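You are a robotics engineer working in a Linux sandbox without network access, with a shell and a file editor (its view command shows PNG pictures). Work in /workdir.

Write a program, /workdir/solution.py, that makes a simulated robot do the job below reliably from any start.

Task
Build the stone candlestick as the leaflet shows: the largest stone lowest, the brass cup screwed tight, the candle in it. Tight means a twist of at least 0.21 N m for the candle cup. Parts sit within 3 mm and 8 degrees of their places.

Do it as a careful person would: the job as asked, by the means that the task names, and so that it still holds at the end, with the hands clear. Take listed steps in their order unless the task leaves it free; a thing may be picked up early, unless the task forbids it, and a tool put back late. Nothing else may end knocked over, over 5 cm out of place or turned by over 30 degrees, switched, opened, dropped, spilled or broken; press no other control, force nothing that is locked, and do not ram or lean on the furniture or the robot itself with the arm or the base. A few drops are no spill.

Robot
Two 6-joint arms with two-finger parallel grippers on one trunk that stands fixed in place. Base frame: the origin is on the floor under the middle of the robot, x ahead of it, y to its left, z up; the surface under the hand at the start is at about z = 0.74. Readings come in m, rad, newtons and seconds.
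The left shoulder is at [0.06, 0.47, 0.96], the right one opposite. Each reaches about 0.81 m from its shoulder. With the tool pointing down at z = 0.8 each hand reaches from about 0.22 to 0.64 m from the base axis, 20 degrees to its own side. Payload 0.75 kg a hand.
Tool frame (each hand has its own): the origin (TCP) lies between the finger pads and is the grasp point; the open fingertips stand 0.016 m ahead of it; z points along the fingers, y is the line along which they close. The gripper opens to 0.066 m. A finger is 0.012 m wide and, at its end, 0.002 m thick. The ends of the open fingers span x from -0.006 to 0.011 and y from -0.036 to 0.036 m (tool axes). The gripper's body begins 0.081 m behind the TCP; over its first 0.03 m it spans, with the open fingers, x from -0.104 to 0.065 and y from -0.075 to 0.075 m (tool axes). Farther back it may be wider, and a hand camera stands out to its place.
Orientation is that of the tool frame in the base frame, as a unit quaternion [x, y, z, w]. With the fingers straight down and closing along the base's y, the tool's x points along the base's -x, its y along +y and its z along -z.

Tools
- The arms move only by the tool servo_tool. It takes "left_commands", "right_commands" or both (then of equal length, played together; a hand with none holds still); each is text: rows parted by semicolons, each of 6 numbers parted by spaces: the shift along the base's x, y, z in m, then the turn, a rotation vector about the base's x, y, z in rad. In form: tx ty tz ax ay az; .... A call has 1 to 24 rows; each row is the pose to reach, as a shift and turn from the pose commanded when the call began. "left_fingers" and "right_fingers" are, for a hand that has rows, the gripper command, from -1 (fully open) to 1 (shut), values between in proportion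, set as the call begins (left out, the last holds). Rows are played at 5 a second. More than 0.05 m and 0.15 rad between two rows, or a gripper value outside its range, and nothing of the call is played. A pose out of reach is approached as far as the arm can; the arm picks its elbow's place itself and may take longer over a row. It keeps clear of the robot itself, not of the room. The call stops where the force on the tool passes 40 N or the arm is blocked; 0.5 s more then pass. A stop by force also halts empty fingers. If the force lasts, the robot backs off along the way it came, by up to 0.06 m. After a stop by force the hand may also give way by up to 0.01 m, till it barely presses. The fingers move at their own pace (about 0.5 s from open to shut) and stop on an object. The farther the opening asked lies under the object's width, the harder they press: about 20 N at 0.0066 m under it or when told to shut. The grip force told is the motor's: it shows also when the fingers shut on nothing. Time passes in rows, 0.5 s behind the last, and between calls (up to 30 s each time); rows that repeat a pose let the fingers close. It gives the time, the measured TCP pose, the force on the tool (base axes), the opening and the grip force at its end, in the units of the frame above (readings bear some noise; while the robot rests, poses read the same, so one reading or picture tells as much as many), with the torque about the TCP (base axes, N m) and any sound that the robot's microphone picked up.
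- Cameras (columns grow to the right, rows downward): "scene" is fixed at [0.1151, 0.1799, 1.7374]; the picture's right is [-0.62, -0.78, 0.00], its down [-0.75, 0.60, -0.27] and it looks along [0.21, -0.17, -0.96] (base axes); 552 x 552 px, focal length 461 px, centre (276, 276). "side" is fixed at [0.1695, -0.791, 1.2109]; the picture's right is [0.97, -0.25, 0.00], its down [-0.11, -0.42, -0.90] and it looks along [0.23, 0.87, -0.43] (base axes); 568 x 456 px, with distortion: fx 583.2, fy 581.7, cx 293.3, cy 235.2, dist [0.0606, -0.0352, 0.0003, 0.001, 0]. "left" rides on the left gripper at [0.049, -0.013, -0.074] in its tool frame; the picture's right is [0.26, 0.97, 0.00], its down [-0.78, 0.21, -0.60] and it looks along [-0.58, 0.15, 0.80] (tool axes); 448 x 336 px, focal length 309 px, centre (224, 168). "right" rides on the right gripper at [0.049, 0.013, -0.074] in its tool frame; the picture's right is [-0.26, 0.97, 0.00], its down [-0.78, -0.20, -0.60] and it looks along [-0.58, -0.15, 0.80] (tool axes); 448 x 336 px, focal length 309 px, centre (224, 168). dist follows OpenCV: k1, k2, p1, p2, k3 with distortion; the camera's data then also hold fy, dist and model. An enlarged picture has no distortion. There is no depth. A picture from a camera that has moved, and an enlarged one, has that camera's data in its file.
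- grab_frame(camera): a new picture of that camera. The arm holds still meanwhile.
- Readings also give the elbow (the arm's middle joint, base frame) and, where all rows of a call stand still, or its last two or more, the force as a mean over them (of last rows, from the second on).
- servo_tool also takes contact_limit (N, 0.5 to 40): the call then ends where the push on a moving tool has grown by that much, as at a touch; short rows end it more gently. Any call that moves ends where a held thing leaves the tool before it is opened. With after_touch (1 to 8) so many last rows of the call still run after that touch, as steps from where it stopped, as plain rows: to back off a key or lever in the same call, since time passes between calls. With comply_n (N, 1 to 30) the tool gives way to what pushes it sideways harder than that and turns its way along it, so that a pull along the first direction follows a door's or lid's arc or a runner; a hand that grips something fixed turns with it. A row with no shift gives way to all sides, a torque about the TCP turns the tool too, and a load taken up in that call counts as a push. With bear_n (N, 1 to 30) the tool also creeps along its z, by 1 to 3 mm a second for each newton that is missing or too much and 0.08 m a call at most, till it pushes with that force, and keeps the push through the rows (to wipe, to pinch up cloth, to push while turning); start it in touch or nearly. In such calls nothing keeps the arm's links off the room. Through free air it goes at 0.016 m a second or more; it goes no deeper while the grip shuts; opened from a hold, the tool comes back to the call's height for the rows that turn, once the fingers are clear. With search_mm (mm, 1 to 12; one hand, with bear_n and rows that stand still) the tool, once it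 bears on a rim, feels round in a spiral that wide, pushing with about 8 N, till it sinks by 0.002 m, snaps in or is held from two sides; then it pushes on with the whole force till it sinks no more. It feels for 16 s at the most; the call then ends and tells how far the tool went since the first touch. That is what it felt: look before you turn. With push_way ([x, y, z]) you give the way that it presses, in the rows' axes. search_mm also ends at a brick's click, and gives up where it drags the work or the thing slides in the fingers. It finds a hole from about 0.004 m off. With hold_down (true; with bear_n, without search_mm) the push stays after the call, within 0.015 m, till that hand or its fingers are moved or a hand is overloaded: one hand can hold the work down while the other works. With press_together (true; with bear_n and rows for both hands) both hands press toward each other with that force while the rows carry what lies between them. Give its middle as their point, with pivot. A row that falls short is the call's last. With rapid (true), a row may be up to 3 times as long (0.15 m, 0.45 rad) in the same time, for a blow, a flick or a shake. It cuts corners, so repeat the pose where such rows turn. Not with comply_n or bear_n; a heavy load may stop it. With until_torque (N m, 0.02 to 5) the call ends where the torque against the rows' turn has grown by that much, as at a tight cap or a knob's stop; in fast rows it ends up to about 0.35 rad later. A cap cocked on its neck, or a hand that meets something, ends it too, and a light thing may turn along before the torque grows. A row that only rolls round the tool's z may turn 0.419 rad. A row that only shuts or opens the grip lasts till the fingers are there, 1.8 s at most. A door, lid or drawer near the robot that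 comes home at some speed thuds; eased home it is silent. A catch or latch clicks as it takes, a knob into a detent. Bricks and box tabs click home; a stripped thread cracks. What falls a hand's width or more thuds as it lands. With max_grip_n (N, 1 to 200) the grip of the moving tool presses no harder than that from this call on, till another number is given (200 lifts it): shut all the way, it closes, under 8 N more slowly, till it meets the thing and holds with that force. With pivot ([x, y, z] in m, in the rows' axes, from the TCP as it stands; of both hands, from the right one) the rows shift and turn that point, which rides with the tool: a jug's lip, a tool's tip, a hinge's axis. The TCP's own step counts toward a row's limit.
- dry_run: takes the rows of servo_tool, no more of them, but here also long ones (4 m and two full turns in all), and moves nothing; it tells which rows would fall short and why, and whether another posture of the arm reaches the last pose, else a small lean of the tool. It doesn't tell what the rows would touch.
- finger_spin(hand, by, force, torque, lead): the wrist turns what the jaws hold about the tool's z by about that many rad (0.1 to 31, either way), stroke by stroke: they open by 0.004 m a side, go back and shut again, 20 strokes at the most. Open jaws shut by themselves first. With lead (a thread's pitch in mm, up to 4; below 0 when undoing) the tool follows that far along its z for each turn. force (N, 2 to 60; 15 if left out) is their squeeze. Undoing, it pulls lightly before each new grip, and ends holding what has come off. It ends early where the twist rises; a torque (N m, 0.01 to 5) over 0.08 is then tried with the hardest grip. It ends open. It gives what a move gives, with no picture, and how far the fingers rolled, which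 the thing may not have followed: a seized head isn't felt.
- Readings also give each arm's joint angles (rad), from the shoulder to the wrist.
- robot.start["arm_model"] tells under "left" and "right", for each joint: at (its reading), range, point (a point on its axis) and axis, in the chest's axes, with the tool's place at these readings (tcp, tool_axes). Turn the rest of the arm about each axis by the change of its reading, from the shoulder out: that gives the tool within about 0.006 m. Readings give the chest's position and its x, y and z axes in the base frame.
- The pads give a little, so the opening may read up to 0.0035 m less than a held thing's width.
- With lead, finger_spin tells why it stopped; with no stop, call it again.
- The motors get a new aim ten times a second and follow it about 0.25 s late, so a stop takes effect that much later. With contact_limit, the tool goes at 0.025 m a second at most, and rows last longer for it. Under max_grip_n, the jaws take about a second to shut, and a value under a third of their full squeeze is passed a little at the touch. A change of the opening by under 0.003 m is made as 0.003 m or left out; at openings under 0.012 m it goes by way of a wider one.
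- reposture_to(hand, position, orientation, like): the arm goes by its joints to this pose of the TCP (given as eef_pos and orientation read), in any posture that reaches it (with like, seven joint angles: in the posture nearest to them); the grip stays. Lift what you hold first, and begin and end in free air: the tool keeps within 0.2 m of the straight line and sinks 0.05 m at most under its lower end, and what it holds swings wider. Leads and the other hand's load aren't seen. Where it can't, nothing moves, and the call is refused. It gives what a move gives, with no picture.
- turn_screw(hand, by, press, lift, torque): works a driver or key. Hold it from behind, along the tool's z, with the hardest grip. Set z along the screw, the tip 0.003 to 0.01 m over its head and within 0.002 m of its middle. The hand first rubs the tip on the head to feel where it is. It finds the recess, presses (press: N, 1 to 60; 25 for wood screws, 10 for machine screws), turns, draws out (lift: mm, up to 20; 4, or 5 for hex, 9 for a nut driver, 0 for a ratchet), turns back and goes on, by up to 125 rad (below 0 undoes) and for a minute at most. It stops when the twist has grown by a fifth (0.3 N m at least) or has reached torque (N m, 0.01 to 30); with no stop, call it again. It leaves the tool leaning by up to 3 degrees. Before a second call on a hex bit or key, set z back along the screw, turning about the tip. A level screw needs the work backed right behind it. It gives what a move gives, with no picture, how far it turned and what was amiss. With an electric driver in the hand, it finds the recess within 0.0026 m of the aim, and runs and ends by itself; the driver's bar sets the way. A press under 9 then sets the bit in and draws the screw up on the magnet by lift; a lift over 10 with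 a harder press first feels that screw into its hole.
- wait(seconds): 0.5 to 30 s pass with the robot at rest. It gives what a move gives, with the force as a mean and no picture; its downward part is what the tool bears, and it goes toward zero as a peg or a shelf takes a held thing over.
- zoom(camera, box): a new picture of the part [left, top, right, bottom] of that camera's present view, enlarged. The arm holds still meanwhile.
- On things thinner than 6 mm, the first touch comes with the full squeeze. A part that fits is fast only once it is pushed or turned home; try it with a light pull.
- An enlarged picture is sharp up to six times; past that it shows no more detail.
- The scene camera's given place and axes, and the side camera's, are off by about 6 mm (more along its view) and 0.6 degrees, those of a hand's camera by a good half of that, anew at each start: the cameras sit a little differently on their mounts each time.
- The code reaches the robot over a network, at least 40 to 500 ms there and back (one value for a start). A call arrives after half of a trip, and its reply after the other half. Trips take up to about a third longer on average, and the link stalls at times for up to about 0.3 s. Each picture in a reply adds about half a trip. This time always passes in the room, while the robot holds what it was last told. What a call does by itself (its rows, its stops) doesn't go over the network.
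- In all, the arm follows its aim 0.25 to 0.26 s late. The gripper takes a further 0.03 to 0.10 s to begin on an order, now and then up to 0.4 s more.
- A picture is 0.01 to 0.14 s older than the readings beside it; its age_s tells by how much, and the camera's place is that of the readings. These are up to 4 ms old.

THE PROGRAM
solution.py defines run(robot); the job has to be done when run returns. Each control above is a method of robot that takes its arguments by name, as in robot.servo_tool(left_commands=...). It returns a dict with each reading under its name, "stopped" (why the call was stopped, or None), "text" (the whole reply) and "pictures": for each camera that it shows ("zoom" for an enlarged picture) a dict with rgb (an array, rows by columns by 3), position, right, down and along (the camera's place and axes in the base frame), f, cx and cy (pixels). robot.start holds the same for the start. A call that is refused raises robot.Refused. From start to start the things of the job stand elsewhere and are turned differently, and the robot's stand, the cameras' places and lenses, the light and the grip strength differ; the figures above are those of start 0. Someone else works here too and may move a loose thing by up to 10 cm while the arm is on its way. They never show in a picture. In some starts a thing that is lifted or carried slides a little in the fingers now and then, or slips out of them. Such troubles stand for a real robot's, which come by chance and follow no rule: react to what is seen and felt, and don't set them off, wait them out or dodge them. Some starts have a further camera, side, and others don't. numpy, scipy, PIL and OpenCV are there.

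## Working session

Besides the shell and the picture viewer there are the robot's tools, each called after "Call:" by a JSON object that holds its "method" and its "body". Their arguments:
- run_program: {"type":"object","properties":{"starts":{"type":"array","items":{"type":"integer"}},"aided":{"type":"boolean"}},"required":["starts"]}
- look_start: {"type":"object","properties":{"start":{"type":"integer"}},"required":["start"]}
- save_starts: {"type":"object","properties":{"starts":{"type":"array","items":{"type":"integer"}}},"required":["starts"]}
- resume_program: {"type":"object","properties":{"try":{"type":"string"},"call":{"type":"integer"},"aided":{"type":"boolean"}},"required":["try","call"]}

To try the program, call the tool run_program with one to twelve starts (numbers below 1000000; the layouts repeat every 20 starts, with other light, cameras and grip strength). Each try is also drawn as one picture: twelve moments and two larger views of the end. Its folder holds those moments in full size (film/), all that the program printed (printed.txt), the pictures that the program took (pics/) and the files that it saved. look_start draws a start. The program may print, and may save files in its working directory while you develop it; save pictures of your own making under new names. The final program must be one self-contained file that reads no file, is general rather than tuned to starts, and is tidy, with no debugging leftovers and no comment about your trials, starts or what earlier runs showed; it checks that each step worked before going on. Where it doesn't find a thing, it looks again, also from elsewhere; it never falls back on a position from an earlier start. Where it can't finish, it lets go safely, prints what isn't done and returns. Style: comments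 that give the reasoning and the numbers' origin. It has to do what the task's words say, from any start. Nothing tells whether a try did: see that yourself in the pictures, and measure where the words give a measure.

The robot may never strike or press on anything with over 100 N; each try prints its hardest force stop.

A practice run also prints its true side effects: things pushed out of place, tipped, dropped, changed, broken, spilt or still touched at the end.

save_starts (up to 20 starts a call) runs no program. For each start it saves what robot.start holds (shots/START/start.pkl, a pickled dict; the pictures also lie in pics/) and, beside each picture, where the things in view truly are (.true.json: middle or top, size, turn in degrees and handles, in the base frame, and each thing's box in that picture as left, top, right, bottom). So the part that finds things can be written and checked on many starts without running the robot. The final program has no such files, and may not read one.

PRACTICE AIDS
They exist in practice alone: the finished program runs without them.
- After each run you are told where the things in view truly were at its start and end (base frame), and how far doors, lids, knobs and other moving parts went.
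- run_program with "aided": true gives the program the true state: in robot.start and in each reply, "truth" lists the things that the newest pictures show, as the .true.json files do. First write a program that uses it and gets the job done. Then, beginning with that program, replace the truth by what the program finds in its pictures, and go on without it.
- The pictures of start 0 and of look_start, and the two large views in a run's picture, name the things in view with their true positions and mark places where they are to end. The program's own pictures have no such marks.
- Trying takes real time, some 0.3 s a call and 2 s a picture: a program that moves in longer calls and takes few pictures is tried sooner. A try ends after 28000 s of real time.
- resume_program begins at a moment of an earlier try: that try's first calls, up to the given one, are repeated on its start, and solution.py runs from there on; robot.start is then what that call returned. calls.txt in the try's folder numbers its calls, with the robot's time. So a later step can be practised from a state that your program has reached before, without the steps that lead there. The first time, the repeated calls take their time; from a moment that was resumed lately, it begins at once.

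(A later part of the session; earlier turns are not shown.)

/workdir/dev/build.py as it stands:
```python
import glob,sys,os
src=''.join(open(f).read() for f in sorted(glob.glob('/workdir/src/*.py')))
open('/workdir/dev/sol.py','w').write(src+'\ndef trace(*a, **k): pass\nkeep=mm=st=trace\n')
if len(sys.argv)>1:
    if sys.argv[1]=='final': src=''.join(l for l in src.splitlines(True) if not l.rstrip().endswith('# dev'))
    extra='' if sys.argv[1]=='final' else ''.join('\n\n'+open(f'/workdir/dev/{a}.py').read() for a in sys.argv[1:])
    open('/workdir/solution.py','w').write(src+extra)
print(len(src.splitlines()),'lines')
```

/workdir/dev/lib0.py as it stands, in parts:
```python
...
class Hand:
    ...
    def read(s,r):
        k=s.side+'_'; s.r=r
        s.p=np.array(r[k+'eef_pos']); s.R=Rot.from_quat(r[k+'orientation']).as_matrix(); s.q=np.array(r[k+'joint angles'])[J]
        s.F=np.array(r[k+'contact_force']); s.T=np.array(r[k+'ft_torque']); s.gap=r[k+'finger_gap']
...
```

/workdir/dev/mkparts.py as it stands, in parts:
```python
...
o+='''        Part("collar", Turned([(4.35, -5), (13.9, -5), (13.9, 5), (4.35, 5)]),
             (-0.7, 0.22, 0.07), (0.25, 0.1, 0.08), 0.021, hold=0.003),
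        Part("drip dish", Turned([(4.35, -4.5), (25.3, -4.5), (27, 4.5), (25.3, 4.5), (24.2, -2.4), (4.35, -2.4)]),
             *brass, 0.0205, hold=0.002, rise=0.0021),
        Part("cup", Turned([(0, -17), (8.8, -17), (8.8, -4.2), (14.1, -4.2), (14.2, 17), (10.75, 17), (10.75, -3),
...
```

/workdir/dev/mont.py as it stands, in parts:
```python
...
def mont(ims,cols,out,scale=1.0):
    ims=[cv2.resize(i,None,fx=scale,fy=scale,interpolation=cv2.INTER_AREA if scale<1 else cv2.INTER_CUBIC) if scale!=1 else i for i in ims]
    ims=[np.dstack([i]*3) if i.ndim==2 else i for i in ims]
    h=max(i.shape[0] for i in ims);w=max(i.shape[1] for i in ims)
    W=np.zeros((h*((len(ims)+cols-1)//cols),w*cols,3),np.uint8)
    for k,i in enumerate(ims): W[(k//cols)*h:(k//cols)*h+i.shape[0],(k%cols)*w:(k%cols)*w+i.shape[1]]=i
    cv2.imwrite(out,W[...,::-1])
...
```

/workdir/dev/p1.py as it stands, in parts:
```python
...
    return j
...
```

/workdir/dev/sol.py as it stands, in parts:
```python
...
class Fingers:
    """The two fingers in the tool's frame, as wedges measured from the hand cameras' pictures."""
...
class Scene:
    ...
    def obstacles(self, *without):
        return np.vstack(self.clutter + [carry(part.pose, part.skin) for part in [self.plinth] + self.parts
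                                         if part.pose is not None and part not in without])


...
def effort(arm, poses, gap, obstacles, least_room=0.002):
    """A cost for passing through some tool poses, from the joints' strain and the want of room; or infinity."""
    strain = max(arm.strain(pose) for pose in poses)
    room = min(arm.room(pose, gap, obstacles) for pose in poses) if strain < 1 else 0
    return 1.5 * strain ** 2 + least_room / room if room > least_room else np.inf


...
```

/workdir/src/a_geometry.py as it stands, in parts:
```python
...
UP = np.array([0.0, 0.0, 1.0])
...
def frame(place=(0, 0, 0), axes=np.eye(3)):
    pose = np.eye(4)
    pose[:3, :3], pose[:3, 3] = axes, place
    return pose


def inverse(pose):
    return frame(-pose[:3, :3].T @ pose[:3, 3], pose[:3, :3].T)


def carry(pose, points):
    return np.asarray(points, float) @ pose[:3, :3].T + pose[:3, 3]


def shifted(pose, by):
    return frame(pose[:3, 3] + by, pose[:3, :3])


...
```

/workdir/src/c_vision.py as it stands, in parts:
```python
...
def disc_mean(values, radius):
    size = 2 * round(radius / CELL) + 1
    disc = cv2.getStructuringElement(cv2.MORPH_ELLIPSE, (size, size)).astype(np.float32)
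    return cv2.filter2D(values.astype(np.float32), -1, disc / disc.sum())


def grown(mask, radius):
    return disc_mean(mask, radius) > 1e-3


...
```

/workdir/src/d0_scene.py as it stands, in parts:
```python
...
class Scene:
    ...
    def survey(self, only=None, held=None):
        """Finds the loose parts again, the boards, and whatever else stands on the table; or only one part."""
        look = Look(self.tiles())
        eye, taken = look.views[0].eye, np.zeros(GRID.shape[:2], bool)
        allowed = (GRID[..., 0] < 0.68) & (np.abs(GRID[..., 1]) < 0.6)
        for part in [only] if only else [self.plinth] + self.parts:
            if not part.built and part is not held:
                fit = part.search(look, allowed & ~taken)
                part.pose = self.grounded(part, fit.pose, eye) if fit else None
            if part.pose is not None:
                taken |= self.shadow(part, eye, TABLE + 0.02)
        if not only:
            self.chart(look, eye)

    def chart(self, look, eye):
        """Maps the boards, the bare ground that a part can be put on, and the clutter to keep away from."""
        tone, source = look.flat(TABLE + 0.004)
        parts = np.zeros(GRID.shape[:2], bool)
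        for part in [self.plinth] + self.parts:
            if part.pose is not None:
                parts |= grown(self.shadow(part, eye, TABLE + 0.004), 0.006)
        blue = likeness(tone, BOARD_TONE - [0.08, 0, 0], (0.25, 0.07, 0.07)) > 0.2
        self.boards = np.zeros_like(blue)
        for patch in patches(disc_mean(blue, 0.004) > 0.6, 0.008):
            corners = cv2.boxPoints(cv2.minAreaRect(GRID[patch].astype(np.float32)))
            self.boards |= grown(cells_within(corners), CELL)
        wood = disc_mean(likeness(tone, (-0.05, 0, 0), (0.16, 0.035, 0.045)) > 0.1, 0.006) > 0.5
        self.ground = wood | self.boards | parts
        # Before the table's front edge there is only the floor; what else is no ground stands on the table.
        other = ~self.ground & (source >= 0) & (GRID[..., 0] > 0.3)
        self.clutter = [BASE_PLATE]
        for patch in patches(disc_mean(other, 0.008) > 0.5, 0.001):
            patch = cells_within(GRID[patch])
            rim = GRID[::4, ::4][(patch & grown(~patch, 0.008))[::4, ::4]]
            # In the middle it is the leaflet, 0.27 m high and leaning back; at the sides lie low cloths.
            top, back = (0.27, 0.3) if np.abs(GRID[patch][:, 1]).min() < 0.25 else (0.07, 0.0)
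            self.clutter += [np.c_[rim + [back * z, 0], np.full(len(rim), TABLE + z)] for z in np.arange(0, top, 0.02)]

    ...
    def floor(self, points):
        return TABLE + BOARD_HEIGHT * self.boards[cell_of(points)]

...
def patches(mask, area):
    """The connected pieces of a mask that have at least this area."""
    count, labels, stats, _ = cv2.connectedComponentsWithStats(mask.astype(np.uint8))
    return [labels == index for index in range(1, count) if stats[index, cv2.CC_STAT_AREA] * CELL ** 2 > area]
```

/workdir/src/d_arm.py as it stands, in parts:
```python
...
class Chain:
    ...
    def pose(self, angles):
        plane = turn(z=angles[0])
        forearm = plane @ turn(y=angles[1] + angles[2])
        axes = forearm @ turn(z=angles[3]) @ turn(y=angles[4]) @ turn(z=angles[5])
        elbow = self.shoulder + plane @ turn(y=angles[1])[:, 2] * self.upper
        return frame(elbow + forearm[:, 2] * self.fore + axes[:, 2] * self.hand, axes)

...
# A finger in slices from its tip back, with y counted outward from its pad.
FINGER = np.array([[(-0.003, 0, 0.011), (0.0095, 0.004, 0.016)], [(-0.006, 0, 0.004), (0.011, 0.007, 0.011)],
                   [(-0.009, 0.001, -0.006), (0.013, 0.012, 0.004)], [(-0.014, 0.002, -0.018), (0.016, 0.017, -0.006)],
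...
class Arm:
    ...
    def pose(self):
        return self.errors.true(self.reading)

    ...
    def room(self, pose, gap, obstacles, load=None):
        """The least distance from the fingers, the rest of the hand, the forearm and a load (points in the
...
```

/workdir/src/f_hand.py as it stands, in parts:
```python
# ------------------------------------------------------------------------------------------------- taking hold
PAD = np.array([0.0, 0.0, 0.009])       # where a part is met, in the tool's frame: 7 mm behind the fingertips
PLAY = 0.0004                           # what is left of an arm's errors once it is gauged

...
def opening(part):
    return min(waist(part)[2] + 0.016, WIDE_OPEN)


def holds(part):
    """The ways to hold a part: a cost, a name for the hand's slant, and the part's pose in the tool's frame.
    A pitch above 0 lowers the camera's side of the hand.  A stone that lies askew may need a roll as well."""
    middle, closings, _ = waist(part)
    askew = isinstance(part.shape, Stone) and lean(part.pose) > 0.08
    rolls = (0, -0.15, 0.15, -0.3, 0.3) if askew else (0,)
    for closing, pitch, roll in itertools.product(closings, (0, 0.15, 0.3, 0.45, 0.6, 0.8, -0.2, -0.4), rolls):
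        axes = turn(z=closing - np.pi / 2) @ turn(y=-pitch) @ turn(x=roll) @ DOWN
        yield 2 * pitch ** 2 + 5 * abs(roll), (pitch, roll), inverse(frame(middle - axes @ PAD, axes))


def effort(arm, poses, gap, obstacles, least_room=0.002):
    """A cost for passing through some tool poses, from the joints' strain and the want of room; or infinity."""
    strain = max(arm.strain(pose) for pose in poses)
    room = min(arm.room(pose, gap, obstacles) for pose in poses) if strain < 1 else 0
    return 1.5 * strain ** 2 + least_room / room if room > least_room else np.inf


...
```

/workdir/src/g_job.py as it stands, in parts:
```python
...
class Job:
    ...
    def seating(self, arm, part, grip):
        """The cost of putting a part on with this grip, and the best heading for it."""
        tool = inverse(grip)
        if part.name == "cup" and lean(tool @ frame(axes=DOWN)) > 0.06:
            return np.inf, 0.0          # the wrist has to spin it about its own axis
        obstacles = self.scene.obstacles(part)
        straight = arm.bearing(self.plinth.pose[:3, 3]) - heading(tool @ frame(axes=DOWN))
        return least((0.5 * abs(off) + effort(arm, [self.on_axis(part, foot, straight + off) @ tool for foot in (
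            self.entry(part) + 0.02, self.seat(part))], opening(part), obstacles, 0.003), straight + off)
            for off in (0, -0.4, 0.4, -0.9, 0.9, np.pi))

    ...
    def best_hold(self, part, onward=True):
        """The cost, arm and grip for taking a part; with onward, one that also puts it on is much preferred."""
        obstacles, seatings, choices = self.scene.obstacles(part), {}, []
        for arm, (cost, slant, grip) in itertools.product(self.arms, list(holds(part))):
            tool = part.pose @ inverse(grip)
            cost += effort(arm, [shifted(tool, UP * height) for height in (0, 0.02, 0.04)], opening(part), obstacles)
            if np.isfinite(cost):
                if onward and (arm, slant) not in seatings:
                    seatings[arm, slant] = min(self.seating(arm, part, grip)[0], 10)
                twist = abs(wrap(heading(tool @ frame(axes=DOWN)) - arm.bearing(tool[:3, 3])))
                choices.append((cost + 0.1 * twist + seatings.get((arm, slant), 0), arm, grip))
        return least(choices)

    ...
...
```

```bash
            raise Trouble(f"no hand can take the {part.name} where it lies")
        if hold[1] is not arm:
            arm = hold[1]
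            self.make_ready(arm, part)
            views = examine(arm, part)
            hold = self.best_hold(part, onward)
        trace(' take', part.name, arm.side, 'cost', round(hold[0], 2), 'slant', np.degrees(lean(inverse(hold[2]) @ frame(axes=DOWN))).round())  # dev
        take(arm, part, hold[2], views)
        return arm

    def make_ready(self, arm, part):
        if arm not in self.gauged:
            self.gauge(arm)
        self.stand_by(arm.other, part.pose[:3, 3])

    def gauge(self, arm):
        self.gauged.pop(arm, None)
        arm.other.park()
        arm.fingers(WIDE_OPEN)
        misses = gauge(arm)
        trace('gauge', arm.side, misses, np.degrees(arm.errors.values[:6]))  # dev
        self.gauged[arm] = self.plinth.pose

    def put_down(self, arm, keep_clear=False):
        """Lays the held part on free, level ground from where it is easy to take."""
        part, scene = arm.held, self.scene
        taken = np.any([scene.footprint(other) for other in [self.plinth] + self.parts if other.pose is not None], 0)
        level = ~grown(scene.boards, part.half[0] + 0.006) | ~grown(~scene.boards, part.half[0] + 0.006)
        free = (level & ~grown(~scene.ground, part.half[0] + 0.02) & ~grown(taken | keep_clear, part.half[0] + 0.02)
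                & (GRID[..., 0] > 0.29))
        # The best place is near, easy to reach, and leaves the hand room on every side.
        costs = (norm(GRID - arm.pose[:2, 3]) + 5 * np.abs(norm(GRID - arm.chain.shoulder[:2]) - 0.45)
                 + 3 * disc_mean(taken | keep_clear, 0.1) + np.where(free, 0, np.inf))
        obstacles, choices = scene.obstacles(part), []
        while len(choices) < 4 and np.isfinite(costs.min()):
            spot = GRID[np.unravel_index(costs.argmin(), costs.shape)]
            cost, costs[norm(GRID - spot) < 0.04] = costs.min(), np.inf
            straight = arm.bearing(np.r_[spot, 0]) - heading(inverse(arm.grip) @ frame(axes=DOWN))
            for off in (0, -0.6, 0.6):
                part.pose = frame([*spot, scene.floor(spot) + part.half[2]], turn(z=straight + off))
                tool = part.pose @ inverse(arm.grip)
                here = effort(arm, [tool, shifted(tool, UP * 0.03)], opening(part), obstacles, 0.001)
                if np.isfinite(here):
                    choices.append((cost + here + abs(off), tool))
                    break
        part.pose = None
        if not choices:
            raise Trouble(f"there is no room to put the {part.name} down")
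        tool = least(choices)[1]
        trace(' put down', part.name, mm(tool[:3, 3]))  # dev
        self.stand_by(arm.other, tool[:3, 3])
        arm.travel(shifted(tool, UP * 0.025))
        rest = tool @ arm.grip
        in_hand(arm)
        tool = rest @ inverse(arm.grip)
        arm.glide(shifted(tool, UP * 0.002), PAD, 0.003)
        arm.servo([np.r_[-UP * 0.004, 0, 0, 0]])        # 2 mm too far: the soft joints make that a touch of 2 N
        release(arm)
        part.pose = rest
        arm.steer(shifted(arm.pose, UP * 0.035), 0.008)

    def fetch(self, part):
        """Gets a part into a hand in such a way that it can be put on, by way of another place if need be."""
        for _ in range(3):
            arm = self.pick(part)
            if np.isfinite(self.seating(arm, part, arm.grip)[0]):
                return arm
            self.put_down(arm)
        raise Trouble(f"no hand can bring the {part.name} to the rod")

    # ---- the plinth

    def good_spot(self):
        """Where the plinth should stand, the strip that it sweeps on its way there, and the stones in that.

        The cup is spun with the tool upright, which an arm can do to 0.56 m from its shoulder; the other parts
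        go on with the hand slanted, to 0.66 m.  The cup and the other fittings lie on the right.
        """
        plinth, scene = self.plinth, self.scene
        near, far = (norm(GRID - arm.chain.shoulder[:2]) for arm in (self.right, self.left))
        costs = (np.maximum(near - 0.535, 0) / 0.02) ** 2 + (np.maximum(far - 0.6, 0) / 0.05) ** 2
        here = plinth.pose[:2, 3]
        loose = [part for part in self.parts if not part.built and part.pose is not None]
        prints, walls = [scene.footprint(part) for part in loose], grown(scene.boards | ~scene.ground, 0.006)
        corners = carry(plinth.pose, plinth.shape.corners * 1.06)
        walls &= ~grown(cells_within(corners), 0.008)
        choices = [(costs[cell_of(here)] - 1, here, None, [])]
        for spot in GRID[::5, ::5][(costs < costs[cell_of(here)] - 1)[::5, ::5] & (costs < 6)[::5, ::5]]:
            moved = corners + np.r_[spot - here, 0]
            strip = cells_within(np.vstack([corners, moved]))
            if spot[0] > 0.33 and not (strip & walls).any():
                strip = grown(strip, 0.008) | grown(cells_within(moved), 0.025)
                blocking = [part for part, cells in zip(loose, prints) if (cells & strip).any()]
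                if all(isinstance(part.shape, Stone) for part in blocking):
                    choices.append((costs[cell_of(spot)] + 3 * norm(spot - here) + 0.7 * len(blocking),
                                    spot, strip, blocking))
        return least(choices)[1:]

    def slide(self, spot):
        """Draws the plinth along the table by its rod, held low so that it does not tip."""
        plinth, obstacles = self.plinth, self.scene.obstacles(self.plinth)
        height = max(0.065, plinth.shape.built + 0.015)

        def tool_at(arm, place, pitch):
            axes = turn(z=arm.bearing(np.r_[place, 0])) @ turn(y=-pitch) @ DOWN
            return frame([*place, TABLE + height], axes)

        def tools(arm, pitch):
            first = tool_at(arm, plinth.pose[:2, 3], pitch)
            return [shifted(first, np.r_[spot - plinth.pose[:2, 3], 0] * share) for share in (0, 0.5, 1)]

        cost, arm, pitch = least((effort(arm, tools(arm, pitch), 0.03, obstacles) + abs(pitch - 0.6), arm, pitch)
                                 for arm in self.arms for pitch in (0.6, 0.7, 0.8))
        trace('slide', arm.side, round(cost, 2), pitch, mm(plinth.pose[:2, 3]), mm(spot))  # dev
        if not np.isfinite(cost):
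            raise Trouble("no hand can draw the plinth nearer")
        if arm not in self.gauged:
            self.gauge(arm)
        arm.other.park()
        start, _, end = tools(arm, pitch)
        back = -0.06 * unit(start[:3, 2] * [1, 1, 0]) + UP * 0.02
        arm.fingers(WIDE_OPEN)
        arm.travel(shifted(start, back))
        view = arm.look()
        fit = Fit(plinth.shape, plinth.pose, [view], plinth.doubt(0.003, 0.003), 0.005)
        trace(' rod', round(fit.match, 2), st(plinth.pose, fit.pose))  # dev
        keep('rod', view, fit=fit.pose)  # dev
        if fit.match < 0.4:
            raise Trouble("the plinth is not where it was")
        arm.steer(start, 0.002, stride=0.008)
        arm.fingers(0.0)
        trace(' gap', mm(arm.gap))  # dev
        held = 0.003 < arm.gap < 0.012
        if held:
            arm.steer(end, 0.005, 2, stride=0.005)
        arm.fingers(WIDE_OPEN)
        arm.steer(shifted(arm.pose, back), 0.008)
        plinth.pose = shifted(plinth.pose, np.r_[spot - plinth.pose[:2, 3], 0] * held)
        self.look_round()

    def prepare(self):
        """Has the plinth within reach of both arms, and both gauged on it where it now stands."""
        for _ in range(8):
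            spot, strip, blocking = self.good_spot()
            trace('spot', mm(spot), [part.name for part in blocking])  # dev
            if blocking:
                self.put_down(self.pick(blocking[0], onward=False), strip)
            elif strip is not None:
                self.slide(spot)
            else:
                break
        for arm in self.arms:
            if arm not in self.gauged or norm(self.gauged[arm][:3, 3] - self.plinth.pose[:3, 3]) > 0.002:
                self.gauge(arm)

    def look_round(self):
        """Parks the arms and finds everything anew."""
        for arm in self.arms:
            arm.park()
        self.scene.survey(held=self.left.held or self.right.held)
        trace('survey', [part.name for part in [self.plinth] + self.parts if part.pose is None])  # dev

    # ---- building

    def put_on(self, arm):
        """Lowers the held part on the rod, or the candle into the cup."""
        part = arm.held
        entry, seat = self.entry(part), self.seat(part)
        self.stand_by(arm.other)
        for _ in range(4):
            cost, yaw = self.seating(arm, part, arm.grip)
            if not np.isfinite(cost):
                break

            def tool(foot):
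                return self.on_axis(part, foot, yaw) @ inverse(arm.grip)

            if norm(tool(entry)[:2, 3] - arm.pose[:2, 3]) > 0.02:
                arm.travel(tool(entry + 0.03))
                in_hand(arm)
            arm.steer(tool(entry + 0.014), 0.002, stride=0.006)
            self.sight(arm)
            arm.glide(tool(entry + 0.002), carry(arm.grip, -UP * part.half[2]))
            depth = min(entry - seat, 0.018) if part.name != "cup" else 0.003
            self.sink(arm, depth + 0.002, 0.001)
            pose = self.sight(arm)
            foot = carry(pose, -UP * part.half[2])
            if foot[2] < entry - depth + 0.004 and norm(foot[:2] - self.plinth.pose[:2, 3]) < 0.003:
                break
            trace('  MISSED')  # dev
            arm.steer(shifted(arm.pose, UP * (entry + 0.03 - foot[2])), 0.004, stride=0.006)
            in_hand(arm)
        else:
            raise Trouble(f"the {part.name} does not go on")
        if part.name == "cup":
            self.screw(arm)
        else:
            self.sink(arm, foot[2] - seat + 0.002, 0.005)
            self.sight(arm)
        yaw = heading(arm.pose @ arm.grip)
        release(arm)
        arm.steer(shifted(arm.pose, UP * (max(entry, seat + 2 * part.half[2]) + 0.035 - arm.pose[2, 3])), 0.008, stride=0.01)
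        if not self.in_place(part, arm.other, [yaw]):
            raise Trouble(f"the {part.name} is not in its place")

    def sink(self, arm, depth, stride):
        """Straight down, without corrections: the rod leads the part now."""
        arm.follow(arm.straight(arm.pose, shifted(arm.pose, -UP * depth), stride))

    def screw(self, arm):
        for _ in range(4):
            reply = arm.note(self.robot.finger_spin(hand=arm.side, by=31, force=20, torque=0.3, lead=1.25))
            trace('  spin', reply["text"][:400], mm(arm.pose[:3, 3] - self.plinth.pose[:3, 3]))  # dev
            keep('spin', self.watch(arm.other))  # dev
            if reply["stopped"]:
                break

    def build(self):
        self.look_round()
        for part in self.parts:
            trace('==', part.name)  # dev
            for _ in range(4):
                try:
                    self.prepare()
                    self.put_on(self.fetch(part))
                    break
                except Trouble as trouble:
                    trace('TROUBLE', trouble)  # dev
                    if self.left.held or self.right.held or part.pose is None:
                        raise
                    self.look_round()
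            else:
                raise Trouble("gave up")
        for arm in self.arms:
            arm.park()
E
cat > dev/hook.py <<'E'
# ---- dev hooks
import pickle, time, traceback
np.set_printoptions(precision=2, suppress=True, linewidth=200)
DEV = []; SPY = []
class Spy:
    def __init__(s, robot): s.r = robot; s.start = robot.start; s.Refused = robot.Refused; s.truth = {}; s.n = 0; s.t = 0; s.note(robot.start); SPY.append(s); s.log = open('trace.txt', 'w')
    def note(s, r):
        s.t = r.get('time_s', s.t)
        for t in r.get('truth') or []:
            n = t['name']
            k = {86:'grey stone',75:'white stone',66:'red stone',56:'tan stone',46:'black stone'}.get(round(max(t['size'])*1000), n) if n == 'drilled stone' else {'slate plinth':'plinth','wooden collar':'collar','candle cup':'cup'}.get(n, n)
            s.truth[k] = t
    def __getattr__(s, k):
        def f(**a):
            r = getattr(s.r, k)(**a); s.note(r); s.n += 1
            if 'time_s' in r and 'left_eef_pos' in r or 'right_eef_pos' in r: s.last = r
            if r.get('stopped'): trace('  [stopped: %s]' % r['stopped'][:150])
            return r
        return f
def trace(*a):
    s = SPY[0]; line = ' '.join(' '.join(str(x).split()) if not isinstance(x, str) else x for x in a).replace('[ ', '[')
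    s.log.write('%d %s\n' % (s.n, line)); s.log.flush()
    if 'TROUBLE' in line or 'MISSED' in line: print(s.n, line.strip())
def keep(tag, view, **k):
    ok, png = cv2.imencode('.png', view.rgb); n = k.get('part', 'plinth'); s = SPY[0]
    DEV.append(dict(tag=tag, n=s.n, png=png, pic=dict(f=view.focal, cx=view.centre[0], cy=view.centre[1]), pose=view.pose, open=np.packbits(view.open > 0), tool=getattr(view, 'tool', None), truth=s.truth.get(n), tplinth=s.truth.get('plinth'), plinth=JOB[0].plinth.pose if JOB else None, **k))
    t = s.truth.get(n)
    if t and tag in ('side', 'placed'): trace('      truth', mm(np.array(t['centre']) - [*s.truth['plinth']['centre'][:2], 0]), 'tilt', t.get('tilt'))
def mm(v): return (np.asarray(v) * 1000).round(1)
def st(a, b): d = step_between(a, b); return '%s mm %s deg' % (' '.join(str(mm(d[:3])).split()), ' '.join(str(np.degrees(d[3:]).round(1)).split()))
JOB = []
def run(robot):
    robot = Spy(robot); t0 = time.time()
    try:
        job = Job(robot); JOB.append(job); main(job); print('done', robot.n, round(time.time() - t0))
    except Exception: e = traceback.format_exc(); trace(e); print(e[-400:])
    pickle.dump(DEV, open('dev.pkl', 'wb'))
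def main(job): job.build()
E
python3 - <<'E'
p='/workdir/dev/s3.py'; s=open(p).read()
s=s.replace("def mkview(d):\n","def mkview(d):\n    if 'png' in d: d['pic']['rgb']=cv2.imdecode(d['png'],1)\n"); open(p,'w').write(s)
E
cat > dev/p1.py <<'E'
from off import *
import time
def job_of(n):
    r,sc,arms=scene_of(n); j=Job(r); j.scene=sc; j.plinth,j.parts=sc.plinth,sc.parts
    for a in j.arms: a.scene=sc
    return j
if __name__=='__main__':
  ims=[]
  for n in range(20):
    j=job_of(n); t=time.time(); spot,strip,bl=j.good_spot(); here=j.plinth.pose[:2,3].copy(); t1=time.time()-t
    j.plinth.pose=shifted(j.plinth.pose,np.r_[spot-here,0]); o=''
    for p in j.parts:
        if p.pose is None: continue
        h=j.best_hold(p) if p not in bl else None
        o+=' %s:%s'%(p.name[:3],'--' if p in bl else 'NONE' if h is None else '%s%.1f/%d'%(h[1].side[0],h[0],np.degrees(lean(inverse(h[2])@frame(axes=DOWN))).round()))
        p.pose=j.on_axis(p,j.seat(p)); p.built=True
    print(n,(spot*100).round(),round(norm(spot-here)*100),[round(norm(spot-a.chain.shoulder[:2]),2).item() for a in j.arms],o,'%.1f %.1fs'%(t1,time.time()-t),[round(a.strain(j.post(a)),1) for a in j.arms])
E
python3 dev/build.py hook && python3 dev/p1.py
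```

```text
1482 lines
0 [ 46. -10.] 3 [0.7, 0.55]  gre:r2.1/26 whi:NONE red:NONE tan:NONE bla:NONE col:r0.7/0 dri:r0.4/0 cup:r0.5/0 can:r0.2/9 0.2 3.9s [0, 0]
1 [55.  9.] 0 [0.62, 0.74]  gre:l10.3/9 red:l1.1/26 bla:NONE col:l2.9/46 dri:r10.3/0 cup:r10.1/0 can:r10.1/0 0.1 2.8s [0, 0]
2 [38. -4.] 17 [0.6, 0.54]  gre:l10.3/0 whi:NONE red:-- tan:NONE bla:NONE col:r0.7/0 dri:r0.4/0 cup:r0.5/0 can:r0.2/9 0.8 4.4s [0, 0]
3 [38. -4.] 11 [0.6, 0.54]  gre:NONE whi:l2.1/34 red:NONE tan:-- bla:NONE col:r0.7/0 dri:r0.5/0 cup:r0.5/0 can:r0.2/9 1.8 5.1s [0, 0]
4 [36. -6.] 10 [0.61, 0.51]  gre:NONE whi:NONE red:-- tan:NONE bla:NONE col:r0.7/0 dri:r0.4/0 cup:r0.5/0 can:r0.2/0 0.5 3.9s [0, 0]
5 [38. -4.] 8 [0.6, 0.54]  gre:l2.0/26 whi:NONE red:NONE tan:-- bla:NONE col:r0.7/0 dri:r0.4/0 cup:r0.6/0 can:r0.2/9 0.8 4.8s [0, 0]
6 [38. -4.] 15 [0.6, 0.54]  gre:NONE whi:NONE red:-- tan:NONE bla:NONE col:r0.7/0 dri:r0.5/0 cup:r0.5/0 can:r0.2/9 2.0 4.6s [0, 0]
7 [36.  1.] 21 [0.55, 0.57]  gre:NONE red:-- tan:NONE bla:NONE col:r0.8/9 dri:r0.5/9 cup:r1.5/0 can:r0.4/17 0.1 2.9s [0, 0]
8 [38. -4.] 9 [0.6, 0.54]  gre:NONE whi:NONE red:NONE tan:NONE bla:NONE col:r0.7/0 dri:r0.5/0 cup:r0.5/0 can:r0.2/9 1.7 5.4s [0, 0]
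9 [35. -2.] 13 [0.57, 0.54]  gre:-- whi:NONE red:-- tan:NONE bla:NONE col:r0.7/0 dri:r0.4/0 cup:r0.5/0 can:r0.2/9 0.7 4.4s [0, 0]
10 [ 44. -13.] 0 [0.71, 0.51]  gre:l10.2/0 whi:NONE red:r0.7/0 tan:r0.8/0 bla:NONE col:r0.6/0 dri:r0.5/0 cup:r0.5/0 can:r0.2/0 0.1 4.0s [0, 0]
11 [ 33. -11.] 4 [0.64, 0.45]  gre:l11.1/23 whi:l1.4/26 red:NONE tan:NONE bla:NONE col:r0.7/0 dri:r0.5/0 cup:r0.5/0 can:r0.2/0 0.1 4.2s [0, 0]
12 [38. -4.] 10 [0.6, 0.54]  gre:NONE whi:NONE red:NONE tan:l1.6/17 bla:NONE col:r0.7/0 dri:r0.5/0 cup:r0.5/0 can:r0.2/9 1.5 4.9s [0, 0]
13 [38. -4.] 14 [0.6, 0.54]  gre:NONE whi:NONE red:NONE tan:NONE bla:NONE col:r0.7/0 dri:r0.4/0 cup:r0.5/0 can:r0.2/9 0.5 2.7s [0, 0]
14 [38. -4.] 10 [0.6, 0.54]  gre:NONE whi:NONE red:NONE tan:NONE bla:NONE col:r0.7/0 dri:r0.5/0 cup:r0.5/0 can:r0.2/9 1.1 4.0s [0, 0]
15 [36. -3.] 12 [0.58, 0.53]  gre:l10.3/0 whi:NONE red:-- tan:NONE bla:NONE col:r0.7/0 dri:r0.4/0 cup:r0.5/0 can:r0.2/9 0.5 3.4s [0, 0]
16 [41. -7.] 12 [0.64, 0.53]  gre:NONE whi:NONE red:l2.5/34 tan:r0.8/0 bla:NONE col:r0.7/0 dri:r0.4/0 cup:r0.5/0 can:r0.2/9 1.7 5.2s [0, 0]
17 [35. -2.] 16 [0.57, 0.54]  gre:r2.1/26 whi:NONE red:-- tan:NONE bla:NONE col:r0.7/0 dri:r0.5/0 cup:r0.5/0 can:r0.2/9 2.4 5.5s [0, 0]
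18 [ 45. -10.] 2 [0.69, 0.54]  gre:NONE whi:l2.0/34 red:NONE tan:NONE bla:NONE col:r0.7/0 dri:r0.5/0 cup:r0.5/0 can:r0.2/9 0.1 3.4s [0, 0]
19 [ 50. -11.] 0 [0.73, 0.57]  gre:r2.2/26 whi:NONE red:r0.8/9 tan:l10.5/9 bla:NONE col:r0.8/9 dri:r0.6/9 cup:r10.1/0 can:r0.4/17 0.1 3.8s [0, 0]
```

```bash
cd /workdir && python3 - <<'E'
p='src/f_hand.py'; s=open(p).read()
s=s.replace('''PAD = np.array([0.0, 0.0, 0.009])       # where a part is met, in the tool's frame: 7 mm behind the fingertips
''','''PAD = np.array([0.003, 0.0, 0.009])     # where a part is met, in the tool's frame: 7 mm behind the fingertips
''')
s=s.replace('''        yield 2 * pitch ** 2 + 5 * abs(roll), (pitch, roll), inverse(frame(middle - axes @ PAD, axes))
''','''        # The cup has to sit on the wrist's own axis, and the fingertips stay 2.5 mm above any part's foot.
        tool = frame(middle - axes @ (PAD * [part.name != "cup", 1, 1]), axes)
        low = carry(tool, Fingers.tip)[:, 2].min() + part.half[2]
        yield 2 * pitch ** 2 + 5 * abs(roll), (pitch, roll), inverse(shifted(tool, UP * max(0.0025 - low, 0)))
''').replace("least_room=0.002","least_room=0.001")
s=s.replace("return 1.5 * strain ** 2 + least_room / room","return 1.5 * strain ** 2 + least_room / room")
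open(p,'w').write(s)
p='src/d_arm.py'; s=open(p).read()
s=s.replace("[(-0.003, 0, 0.011), (0.0095, 0.004, 0.016)]","[(-0.0015, 0, 0.011), (0.009, 0.004, 0.0156)]")
open(p,'w').write(s)
p='src/g_job.py'; s=open(p).read()
s=s.replace("opening(part), obstacles, 0.003), straight + off)","opening(part), obstacles), straight + off)").replace("opening(part), obstacles, 0.001)","opening(part), obstacles)")
open(p,'w').write(s)
p='dev/mkparts.py'; s=open(p).read()
s=s.replace(", hold=0.003","").replace(", hold=0.002",""); open(p,'w').write(s)
p='src/d0_scene.py'; s=open(p).read()
s=s.replace('''            self.chart(look, eye)
''','''            self.chart(look, eye)
            for part in self.parts:
                if isinstance(part.shape, Stone) and part.pose is not None and not part.built:
                    part.pose[2, 3] = self.floor(part.pose[:3, 3]) + part.half[2]
''')
open(p,'w').write(s)
p='dev/off.py'; s=open(p).read()
s=s.replace("[:3]\n","\n"); open(p,'w').write(s)
E
python3 dev/mkparts.py dev/stones1.pkl; python3 dev/build.py hook; python3 dev/off.py; cat > dev/p2.py <<'E'
from p1 import *
ims=[]
for n in (0,1,10,11,18,19):
    j=job_of(n); sc=j.scene; spot,strip,bl=j.good_spot()
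    def ex(im):
        w=grown(sc.boards|~sc.ground,.006); im[w]=im[w]*.6
        if strip is not None: im[strip]=im[strip]*[1,.7,1]
    ims.append(chart(sc,ex))
mont(ims,3,'/tmp/a.png',1.1)
E
python3 dev/p2.py
```

```text
1488 lines
0 [] 1 [] 2 [] 3 [] 4 [] 5 [] 6 [] 7 [] 8 [] 9 [] 10 [] 11 [] 12 [] 13 [] 14 [] 15 [] 16 [] 17 [] 18 [] 19 [] 
```

View /tmp/a.png

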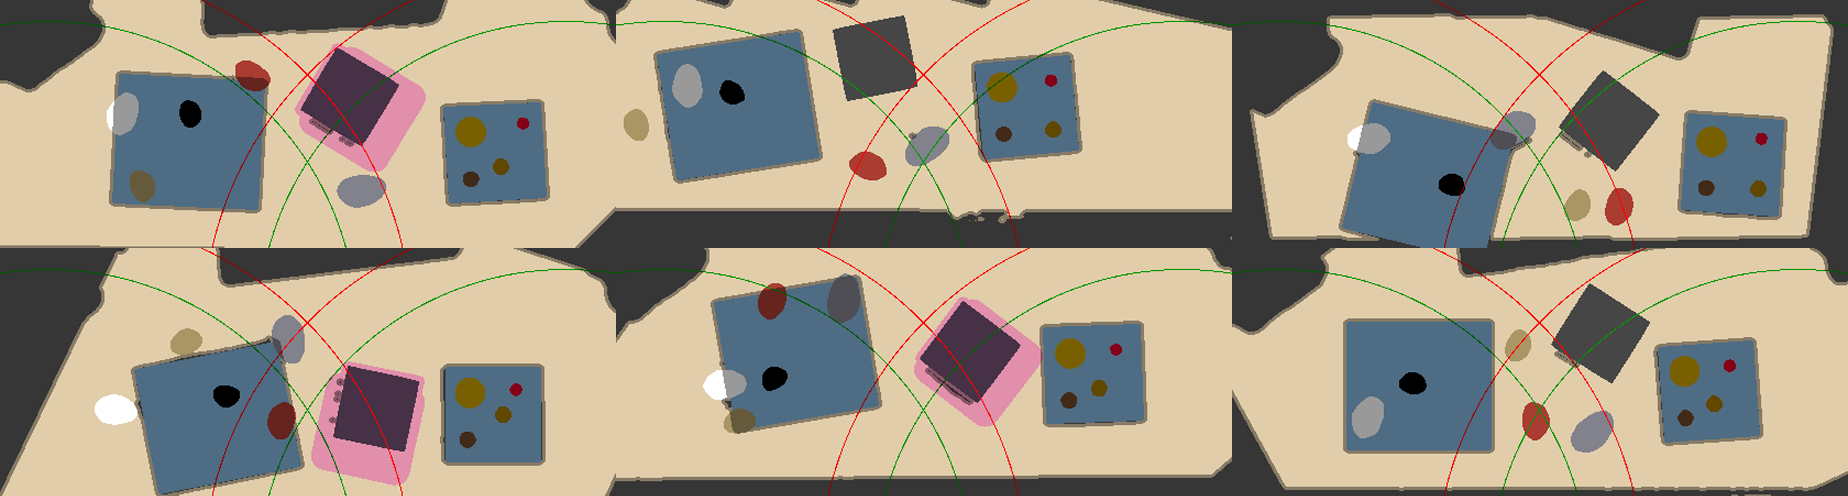

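```bash
cd /workdir && python3 - <<'E'
p='src/d0_scene.py'; s=open(p).read()
s=s.replace('''        self.ground = wood | self.boards | parts
''','''        # Specks are shadows.
        self.ground = ~np.any(patches(disc_mean(wood | self.boards | parts, 0.006) < 0.5, 0.001), axis=0)
''')
open(p,'w').write(s)
E
python3 dev/build.py hook; python3 dev/off.py; echo; python3 dev/p1.py
```

```text
1489 lines
0 [] 1 [] 2 [] 3 [] 4 [] 5 [] 6 [] 7 [] 8 [] 9 [] 10 [] 11 [] 12 [] 13 [] 14 [] 15 [] 16 [] 17 [] 18 [] 19 [] 
0 [38. -4.] 11 [0.6, 0.54]  gre:-- whi:l10.2/0 red:NONE tan:l0.9/17 bla:l0.8/17 col:r0.3/0 dri:r0.2/0 cup:r0.2/0 can:r0.1/9 1.6 4.0s [0, 0]
1 [39. -3.] 20 [0.6, 0.55]  gre:-- whi:l10.2/0 red:l0.8/17 tan:l1.8/9 bla:l0.8/17 col:r0.3/9 dri:r0.2/9 cup:r0.3/0 can:r0.1/9 0.3 2.8s [0, 0]
2 [38. -4.] 17 [0.6, 0.54]  gre:l1.3/26 whi:l3.6/26 red:-- tan:l1.1/17 bla:l10.4/0 col:r0.2/0 dri:r0.2/0 cup:r0.2/0 can:r0.1/9 0.6 3.6s [0, 0]
3 [38. -4.] 11 [0.6, 0.54]  gre:l1.3/26 whi:NONE red:l0.8/17 tan:-- bla:l1.0/17 col:r0.2/0 dri:r0.2/0 cup:r0.2/0 can:r0.1/9 1.3 3.6s [0, 0]
4 [38. -4.] 9 [0.6, 0.54]  gre:l1.1/26 whi:l1.3/26 red:r0.5/0 tan:l0.8/17 bla:l0.8/17 col:r0.2/0 dri:r0.2/0 cup:r0.2/0 can:r0.1/9 1.4 4.2s [0, 0]
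5 [38. -4.] 8 [0.6, 0.54]  gre:l1.1/26 whi:l1.1/26 red:l1.7/17 tan:-- bla:l0.9/17 col:r0.2/0 dri:r0.2/0 cup:r0.3/0 can:r0.1/9 0.6 3.5s [0, 0]
6 [38. -4.] 15 [0.6, 0.54]  gre:NONE whi:l2.5/34 red:-- tan:l1.6/17 bla:l0.8/17 col:r0.2/0 dri:r0.2/0 cup:r0.2/0 can:r0.1/9 1.6 4.0s [0, 0]
7 [36.  1.] 21 [0.55, 0.57]  gre:NONE whi:NONE red:-- tan:l0.7/0 bla:l0.6/0 col:r0.3/9 dri:r0.2/9 cup:r1.2/0 can:r0.3/17 0.1 2.6s [0, 0]
8 [38. -4.] 9 [0.6, 0.54]  gre:NONE whi:l2.6/26 red:l0.7/17 tan:l1.0/17 bla:l0.8/17 col:r0.2/0 dri:r0.2/0 cup:r0.2/0 can:r0.1/9 1.1 3.6s [0, 0]
9 [35. -2.] 13 [0.57, 0.54]  gre:-- whi:l10.2/0 red:-- tan:NONE bla:l0.7/9 col:r0.2/0 dri:r0.2/0 cup:r0.2/0 can:r0.1/9 0.4 2.8s [0, 0]
10 [37. -5.] 10 [0.61, 0.52]  gre:-- whi:l1.0/26 red:r0.5/0 tan:-- bla:l0.8/17 col:r0.2/0 dri:r0.2/0 cup:r0.2/0 can:r0.1/0 1.1 3.4s [0, 0]
11 [34. -7.] 6 [0.61, 0.49]  gre:NONE whi:l1.1/26 red:l0.8/17 tan:NONE bla:l0.8/17 col:r0.2/0 dri:r0.2/0 cup:r0.2/0 can:r0.1/0 0.3 3.2s [0, 0]
12 [38. -4.] 10 [0.6, 0.54]  gre:NONE whi:l2.0/26 red:l10.3/0 tan:l2.1/9 bla:l0.8/17 col:r0.2/0 dri:r0.2/0 cup:r0.2/0 can:r0.1/9 1.0 3.5s [0, 0]
13 [38. -4.] 14 [0.6, 0.54]  gre:NONE whi:l1.1/26 red:l0.9/17 tan:NONE bla:l0.8/17 col:r0.2/0 dri:r0.2/0 cup:r0.2/0 can:r0.1/9 0.5 3.2s [0, 0]
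14 [38. -4.] 10 [0.6, 0.54]  gre:l1.1/26 whi:l3.5/26 red:l0.8/17 tan:l1.7/17 bla:l0.8/17 col:r0.3/0 dri:r0.2/0 cup:r0.2/0 can:r0.1/9 0.9 3.3s [0, 0]
15 [38. -4.] 11 [0.6, 0.54]  gre:l1.2/26 whi:NONE red:-- tan:l1.3/17 bla:l0.8/17 col:r0.2/0 dri:r0.2/0 cup:r0.2/0 can:r0.1/9 1.7 4.2s [0, 0]
16 [41. -7.] 12 [0.64, 0.53]  gre:l1.9/26 whi:l1.0/26 red:l2.7/46 tan:r0.6/9 bla:l1.2/26 col:r0.2/0 dri:r0.2/0 cup:r0.2/0 can:r0.1/9 1.3 4.1s [0, 0]
17 [35. -2.] 16 [0.57, 0.54]  gre:r1.3/26 whi:l1.1/26 red:-- tan:NONE bla:l0.6/9 col:r0.2/0 dri:r0.2/0 cup:r0.2/0 can:r0.1/9 1.9 4.3s [0, 0]
18 [38. -4.] 10 [0.6, 0.54]  gre:l1.0/26 whi:l1.0/26 red:l0.7/17 tan:l0.9/17 bla:l1.2/17 col:r0.3/0 dri:r0.2/0 cup:r0.2/0 can:r0.1/9 1.1 3.7s [0, 0]
19 [38. -4.] 14 [0.6, 0.54]  gre:-- whi:l10.2/0 red:-- tan:l0.8/17 bla:l0.8/17 col:r0.3/0 dri:r0.2/0 cup:r0.2/0 can:r0.1/9 1.4 3.6s [0, 0]
```

```bash
cd /workdir && python3 - <<'E'
p='src/g_job.py'; s=open(p).read()
s=s.replace('''            tool = part.pose @ inverse(grip)
            cost += effort(arm, [shifted(tool, UP * height) for height in (0, 0.02, 0.04)], opening(part), obstacles)
            if np.isfinite(cost):
''','''            # Beside a board's edge the fingertips may have to stay higher; 4 mm of that still leaves them a bite.
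            tool = part.pose @ inverse(grip)
            lift = max(0.0016 - arm.room(tool, opening(part), obstacles[:0]), 0)
            tool, cost = shifted(tool, UP * lift), cost + 200 * lift
            cost += effort(arm, [shifted(tool, UP * height) for height in (0, 0.02, 0.04)], opening(part), obstacles)
            if np.isfinite(cost) and lift < 0.004:
                grip = inverse(tool) @ part.pose
''')
open(p,'w').write(s)
E
python3 dev/build.py hook;  python3 dev/p1.py | cut -c1-100
```

```text
1493 lines
0 [38. -4.] 11 [0.6, 0.54]  gre:-- whi:l10.2/0 red:NONE tan:l0.9/17 bla:l0.8/17 col:r0.3/0 dri:r0.2/
1 [39. -3.] 20 [0.6, 0.55]  gre:-- whi:l10.2/0 red:l0.8/17 tan:l1.8/9 bla:l0.8/17 col:r0.3/9 dri:r0.
2 [38. -4.] 17 [0.6, 0.54]  gre:l1.3/26 whi:l3.6/26 red:-- tan:l1.1/17 bla:l10.4/0 col:r0.2/0 dri:r0
3 [38. -4.] 11 [0.6, 0.54]  gre:l1.3/26 whi:l2.0/26 red:l0.8/17 tan:-- bla:l1.0/17 col:r0.2/0 dri:r0
4 [38. -4.] 9 [0.6, 0.54]  gre:l1.1/26 whi:l1.3/26 red:r0.5/0 tan:l0.8/17 bla:l0.8/17 col:r0.2/0 dri
5 [38. -4.] 8 [0.6, 0.54]  gre:l1.1/26 whi:l1.1/26 red:l1.7/17 tan:-- bla:l0.9/17 col:r0.2/0 dri:r0.
6 [38. -4.] 15 [0.6, 0.54]  gre:NONE whi:l2.5/34 red:-- tan:l1.6/17 bla:l0.8/17 col:r0.2/0 dri:r0.2/
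7 [36.  1.] 21 [0.55, 0.57]  gre:NONE whi:NONE red:-- tan:l0.7/0 bla:l0.6/0 col:r0.3/9 dri:r0.2/9 cu
8 [38. -4.] 9 [0.6, 0.54]  gre:NONE whi:l2.6/26 red:l0.7/17 tan:l1.0/17 bla:l0.8/17 col:r0.2/0 dri:r
9 [35. -2.] 13 [0.57, 0.54]  gre:-- whi:l10.2/0 red:-- tan:l2.7/34 bla:l0.7/9 col:r0.2/0 dri:r0.2/0 
10 [37. -5.] 10 [0.61, 0.52]  gre:-- whi:l1.0/26 red:r0.5/0 tan:-- bla:l0.8/17 col:r0.2/0 dri:r0.2/0
11 [34. -7.] 6 [0.61, 0.49]  gre:l2.1/26 whi:l1.1/26 red:l0.8/17 tan:NONE bla:l0.8/17 col:r0.2/0 dri
12 [38. -4.] 10 [0.6, 0.54]  gre:NONE whi:l2.0/26 red:l10.3/0 tan:l2.1/9 bla:l0.8/17 col:r0.2/0 dri:
13 [38. -4.] 14 [0.6, 0.54]  gre:l12.1/9 whi:l1.1/26 red:l0.9/17 tan:NONE bla:l0.8/17 col:r0.2/0 dri
14 [38. -4.] 10 [0.6, 0.54]  gre:l1.1/26 whi:l3.5/26 red:l0.8/17 tan:l1.7/17 bla:l0.8/17 col:r0.3/0 
15 [38. -4.] 11 [0.6, 0.54]  gre:l1.2/26 whi:NONE red:-- tan:l1.3/17 bla:l0.8/17 col:r0.2/0 dri:r0.2
16 [41. -7.] 12 [0.64, 0.53]  gre:l1.9/26 whi:l1.0/26 red:r1.7/26 tan:r0.6/9 bla:l1.2/26 col:r0.2/0 
17 [35. -2.] 16 [0.57, 0.54]  gre:r1.3/26 whi:l1.1/26 red:-- tan:NONE bla:l0.6/9 col:r0.2/0 dri:r0.2
18 [38. -4.] 10 [0.6, 0.54]  gre:l1.0/26 whi:l1.0/26 red:l0.7/17 tan:l0.9/17 bla:l1.2/17 col:r0.3/0 
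19 [38. -4.] 14 [0.6, 0.54]  gre:-- whi:l10.2/0 red:-- tan:l0.8/17 bla:l0.8/17 col:r0.3/0 dri:r0.2/0
```

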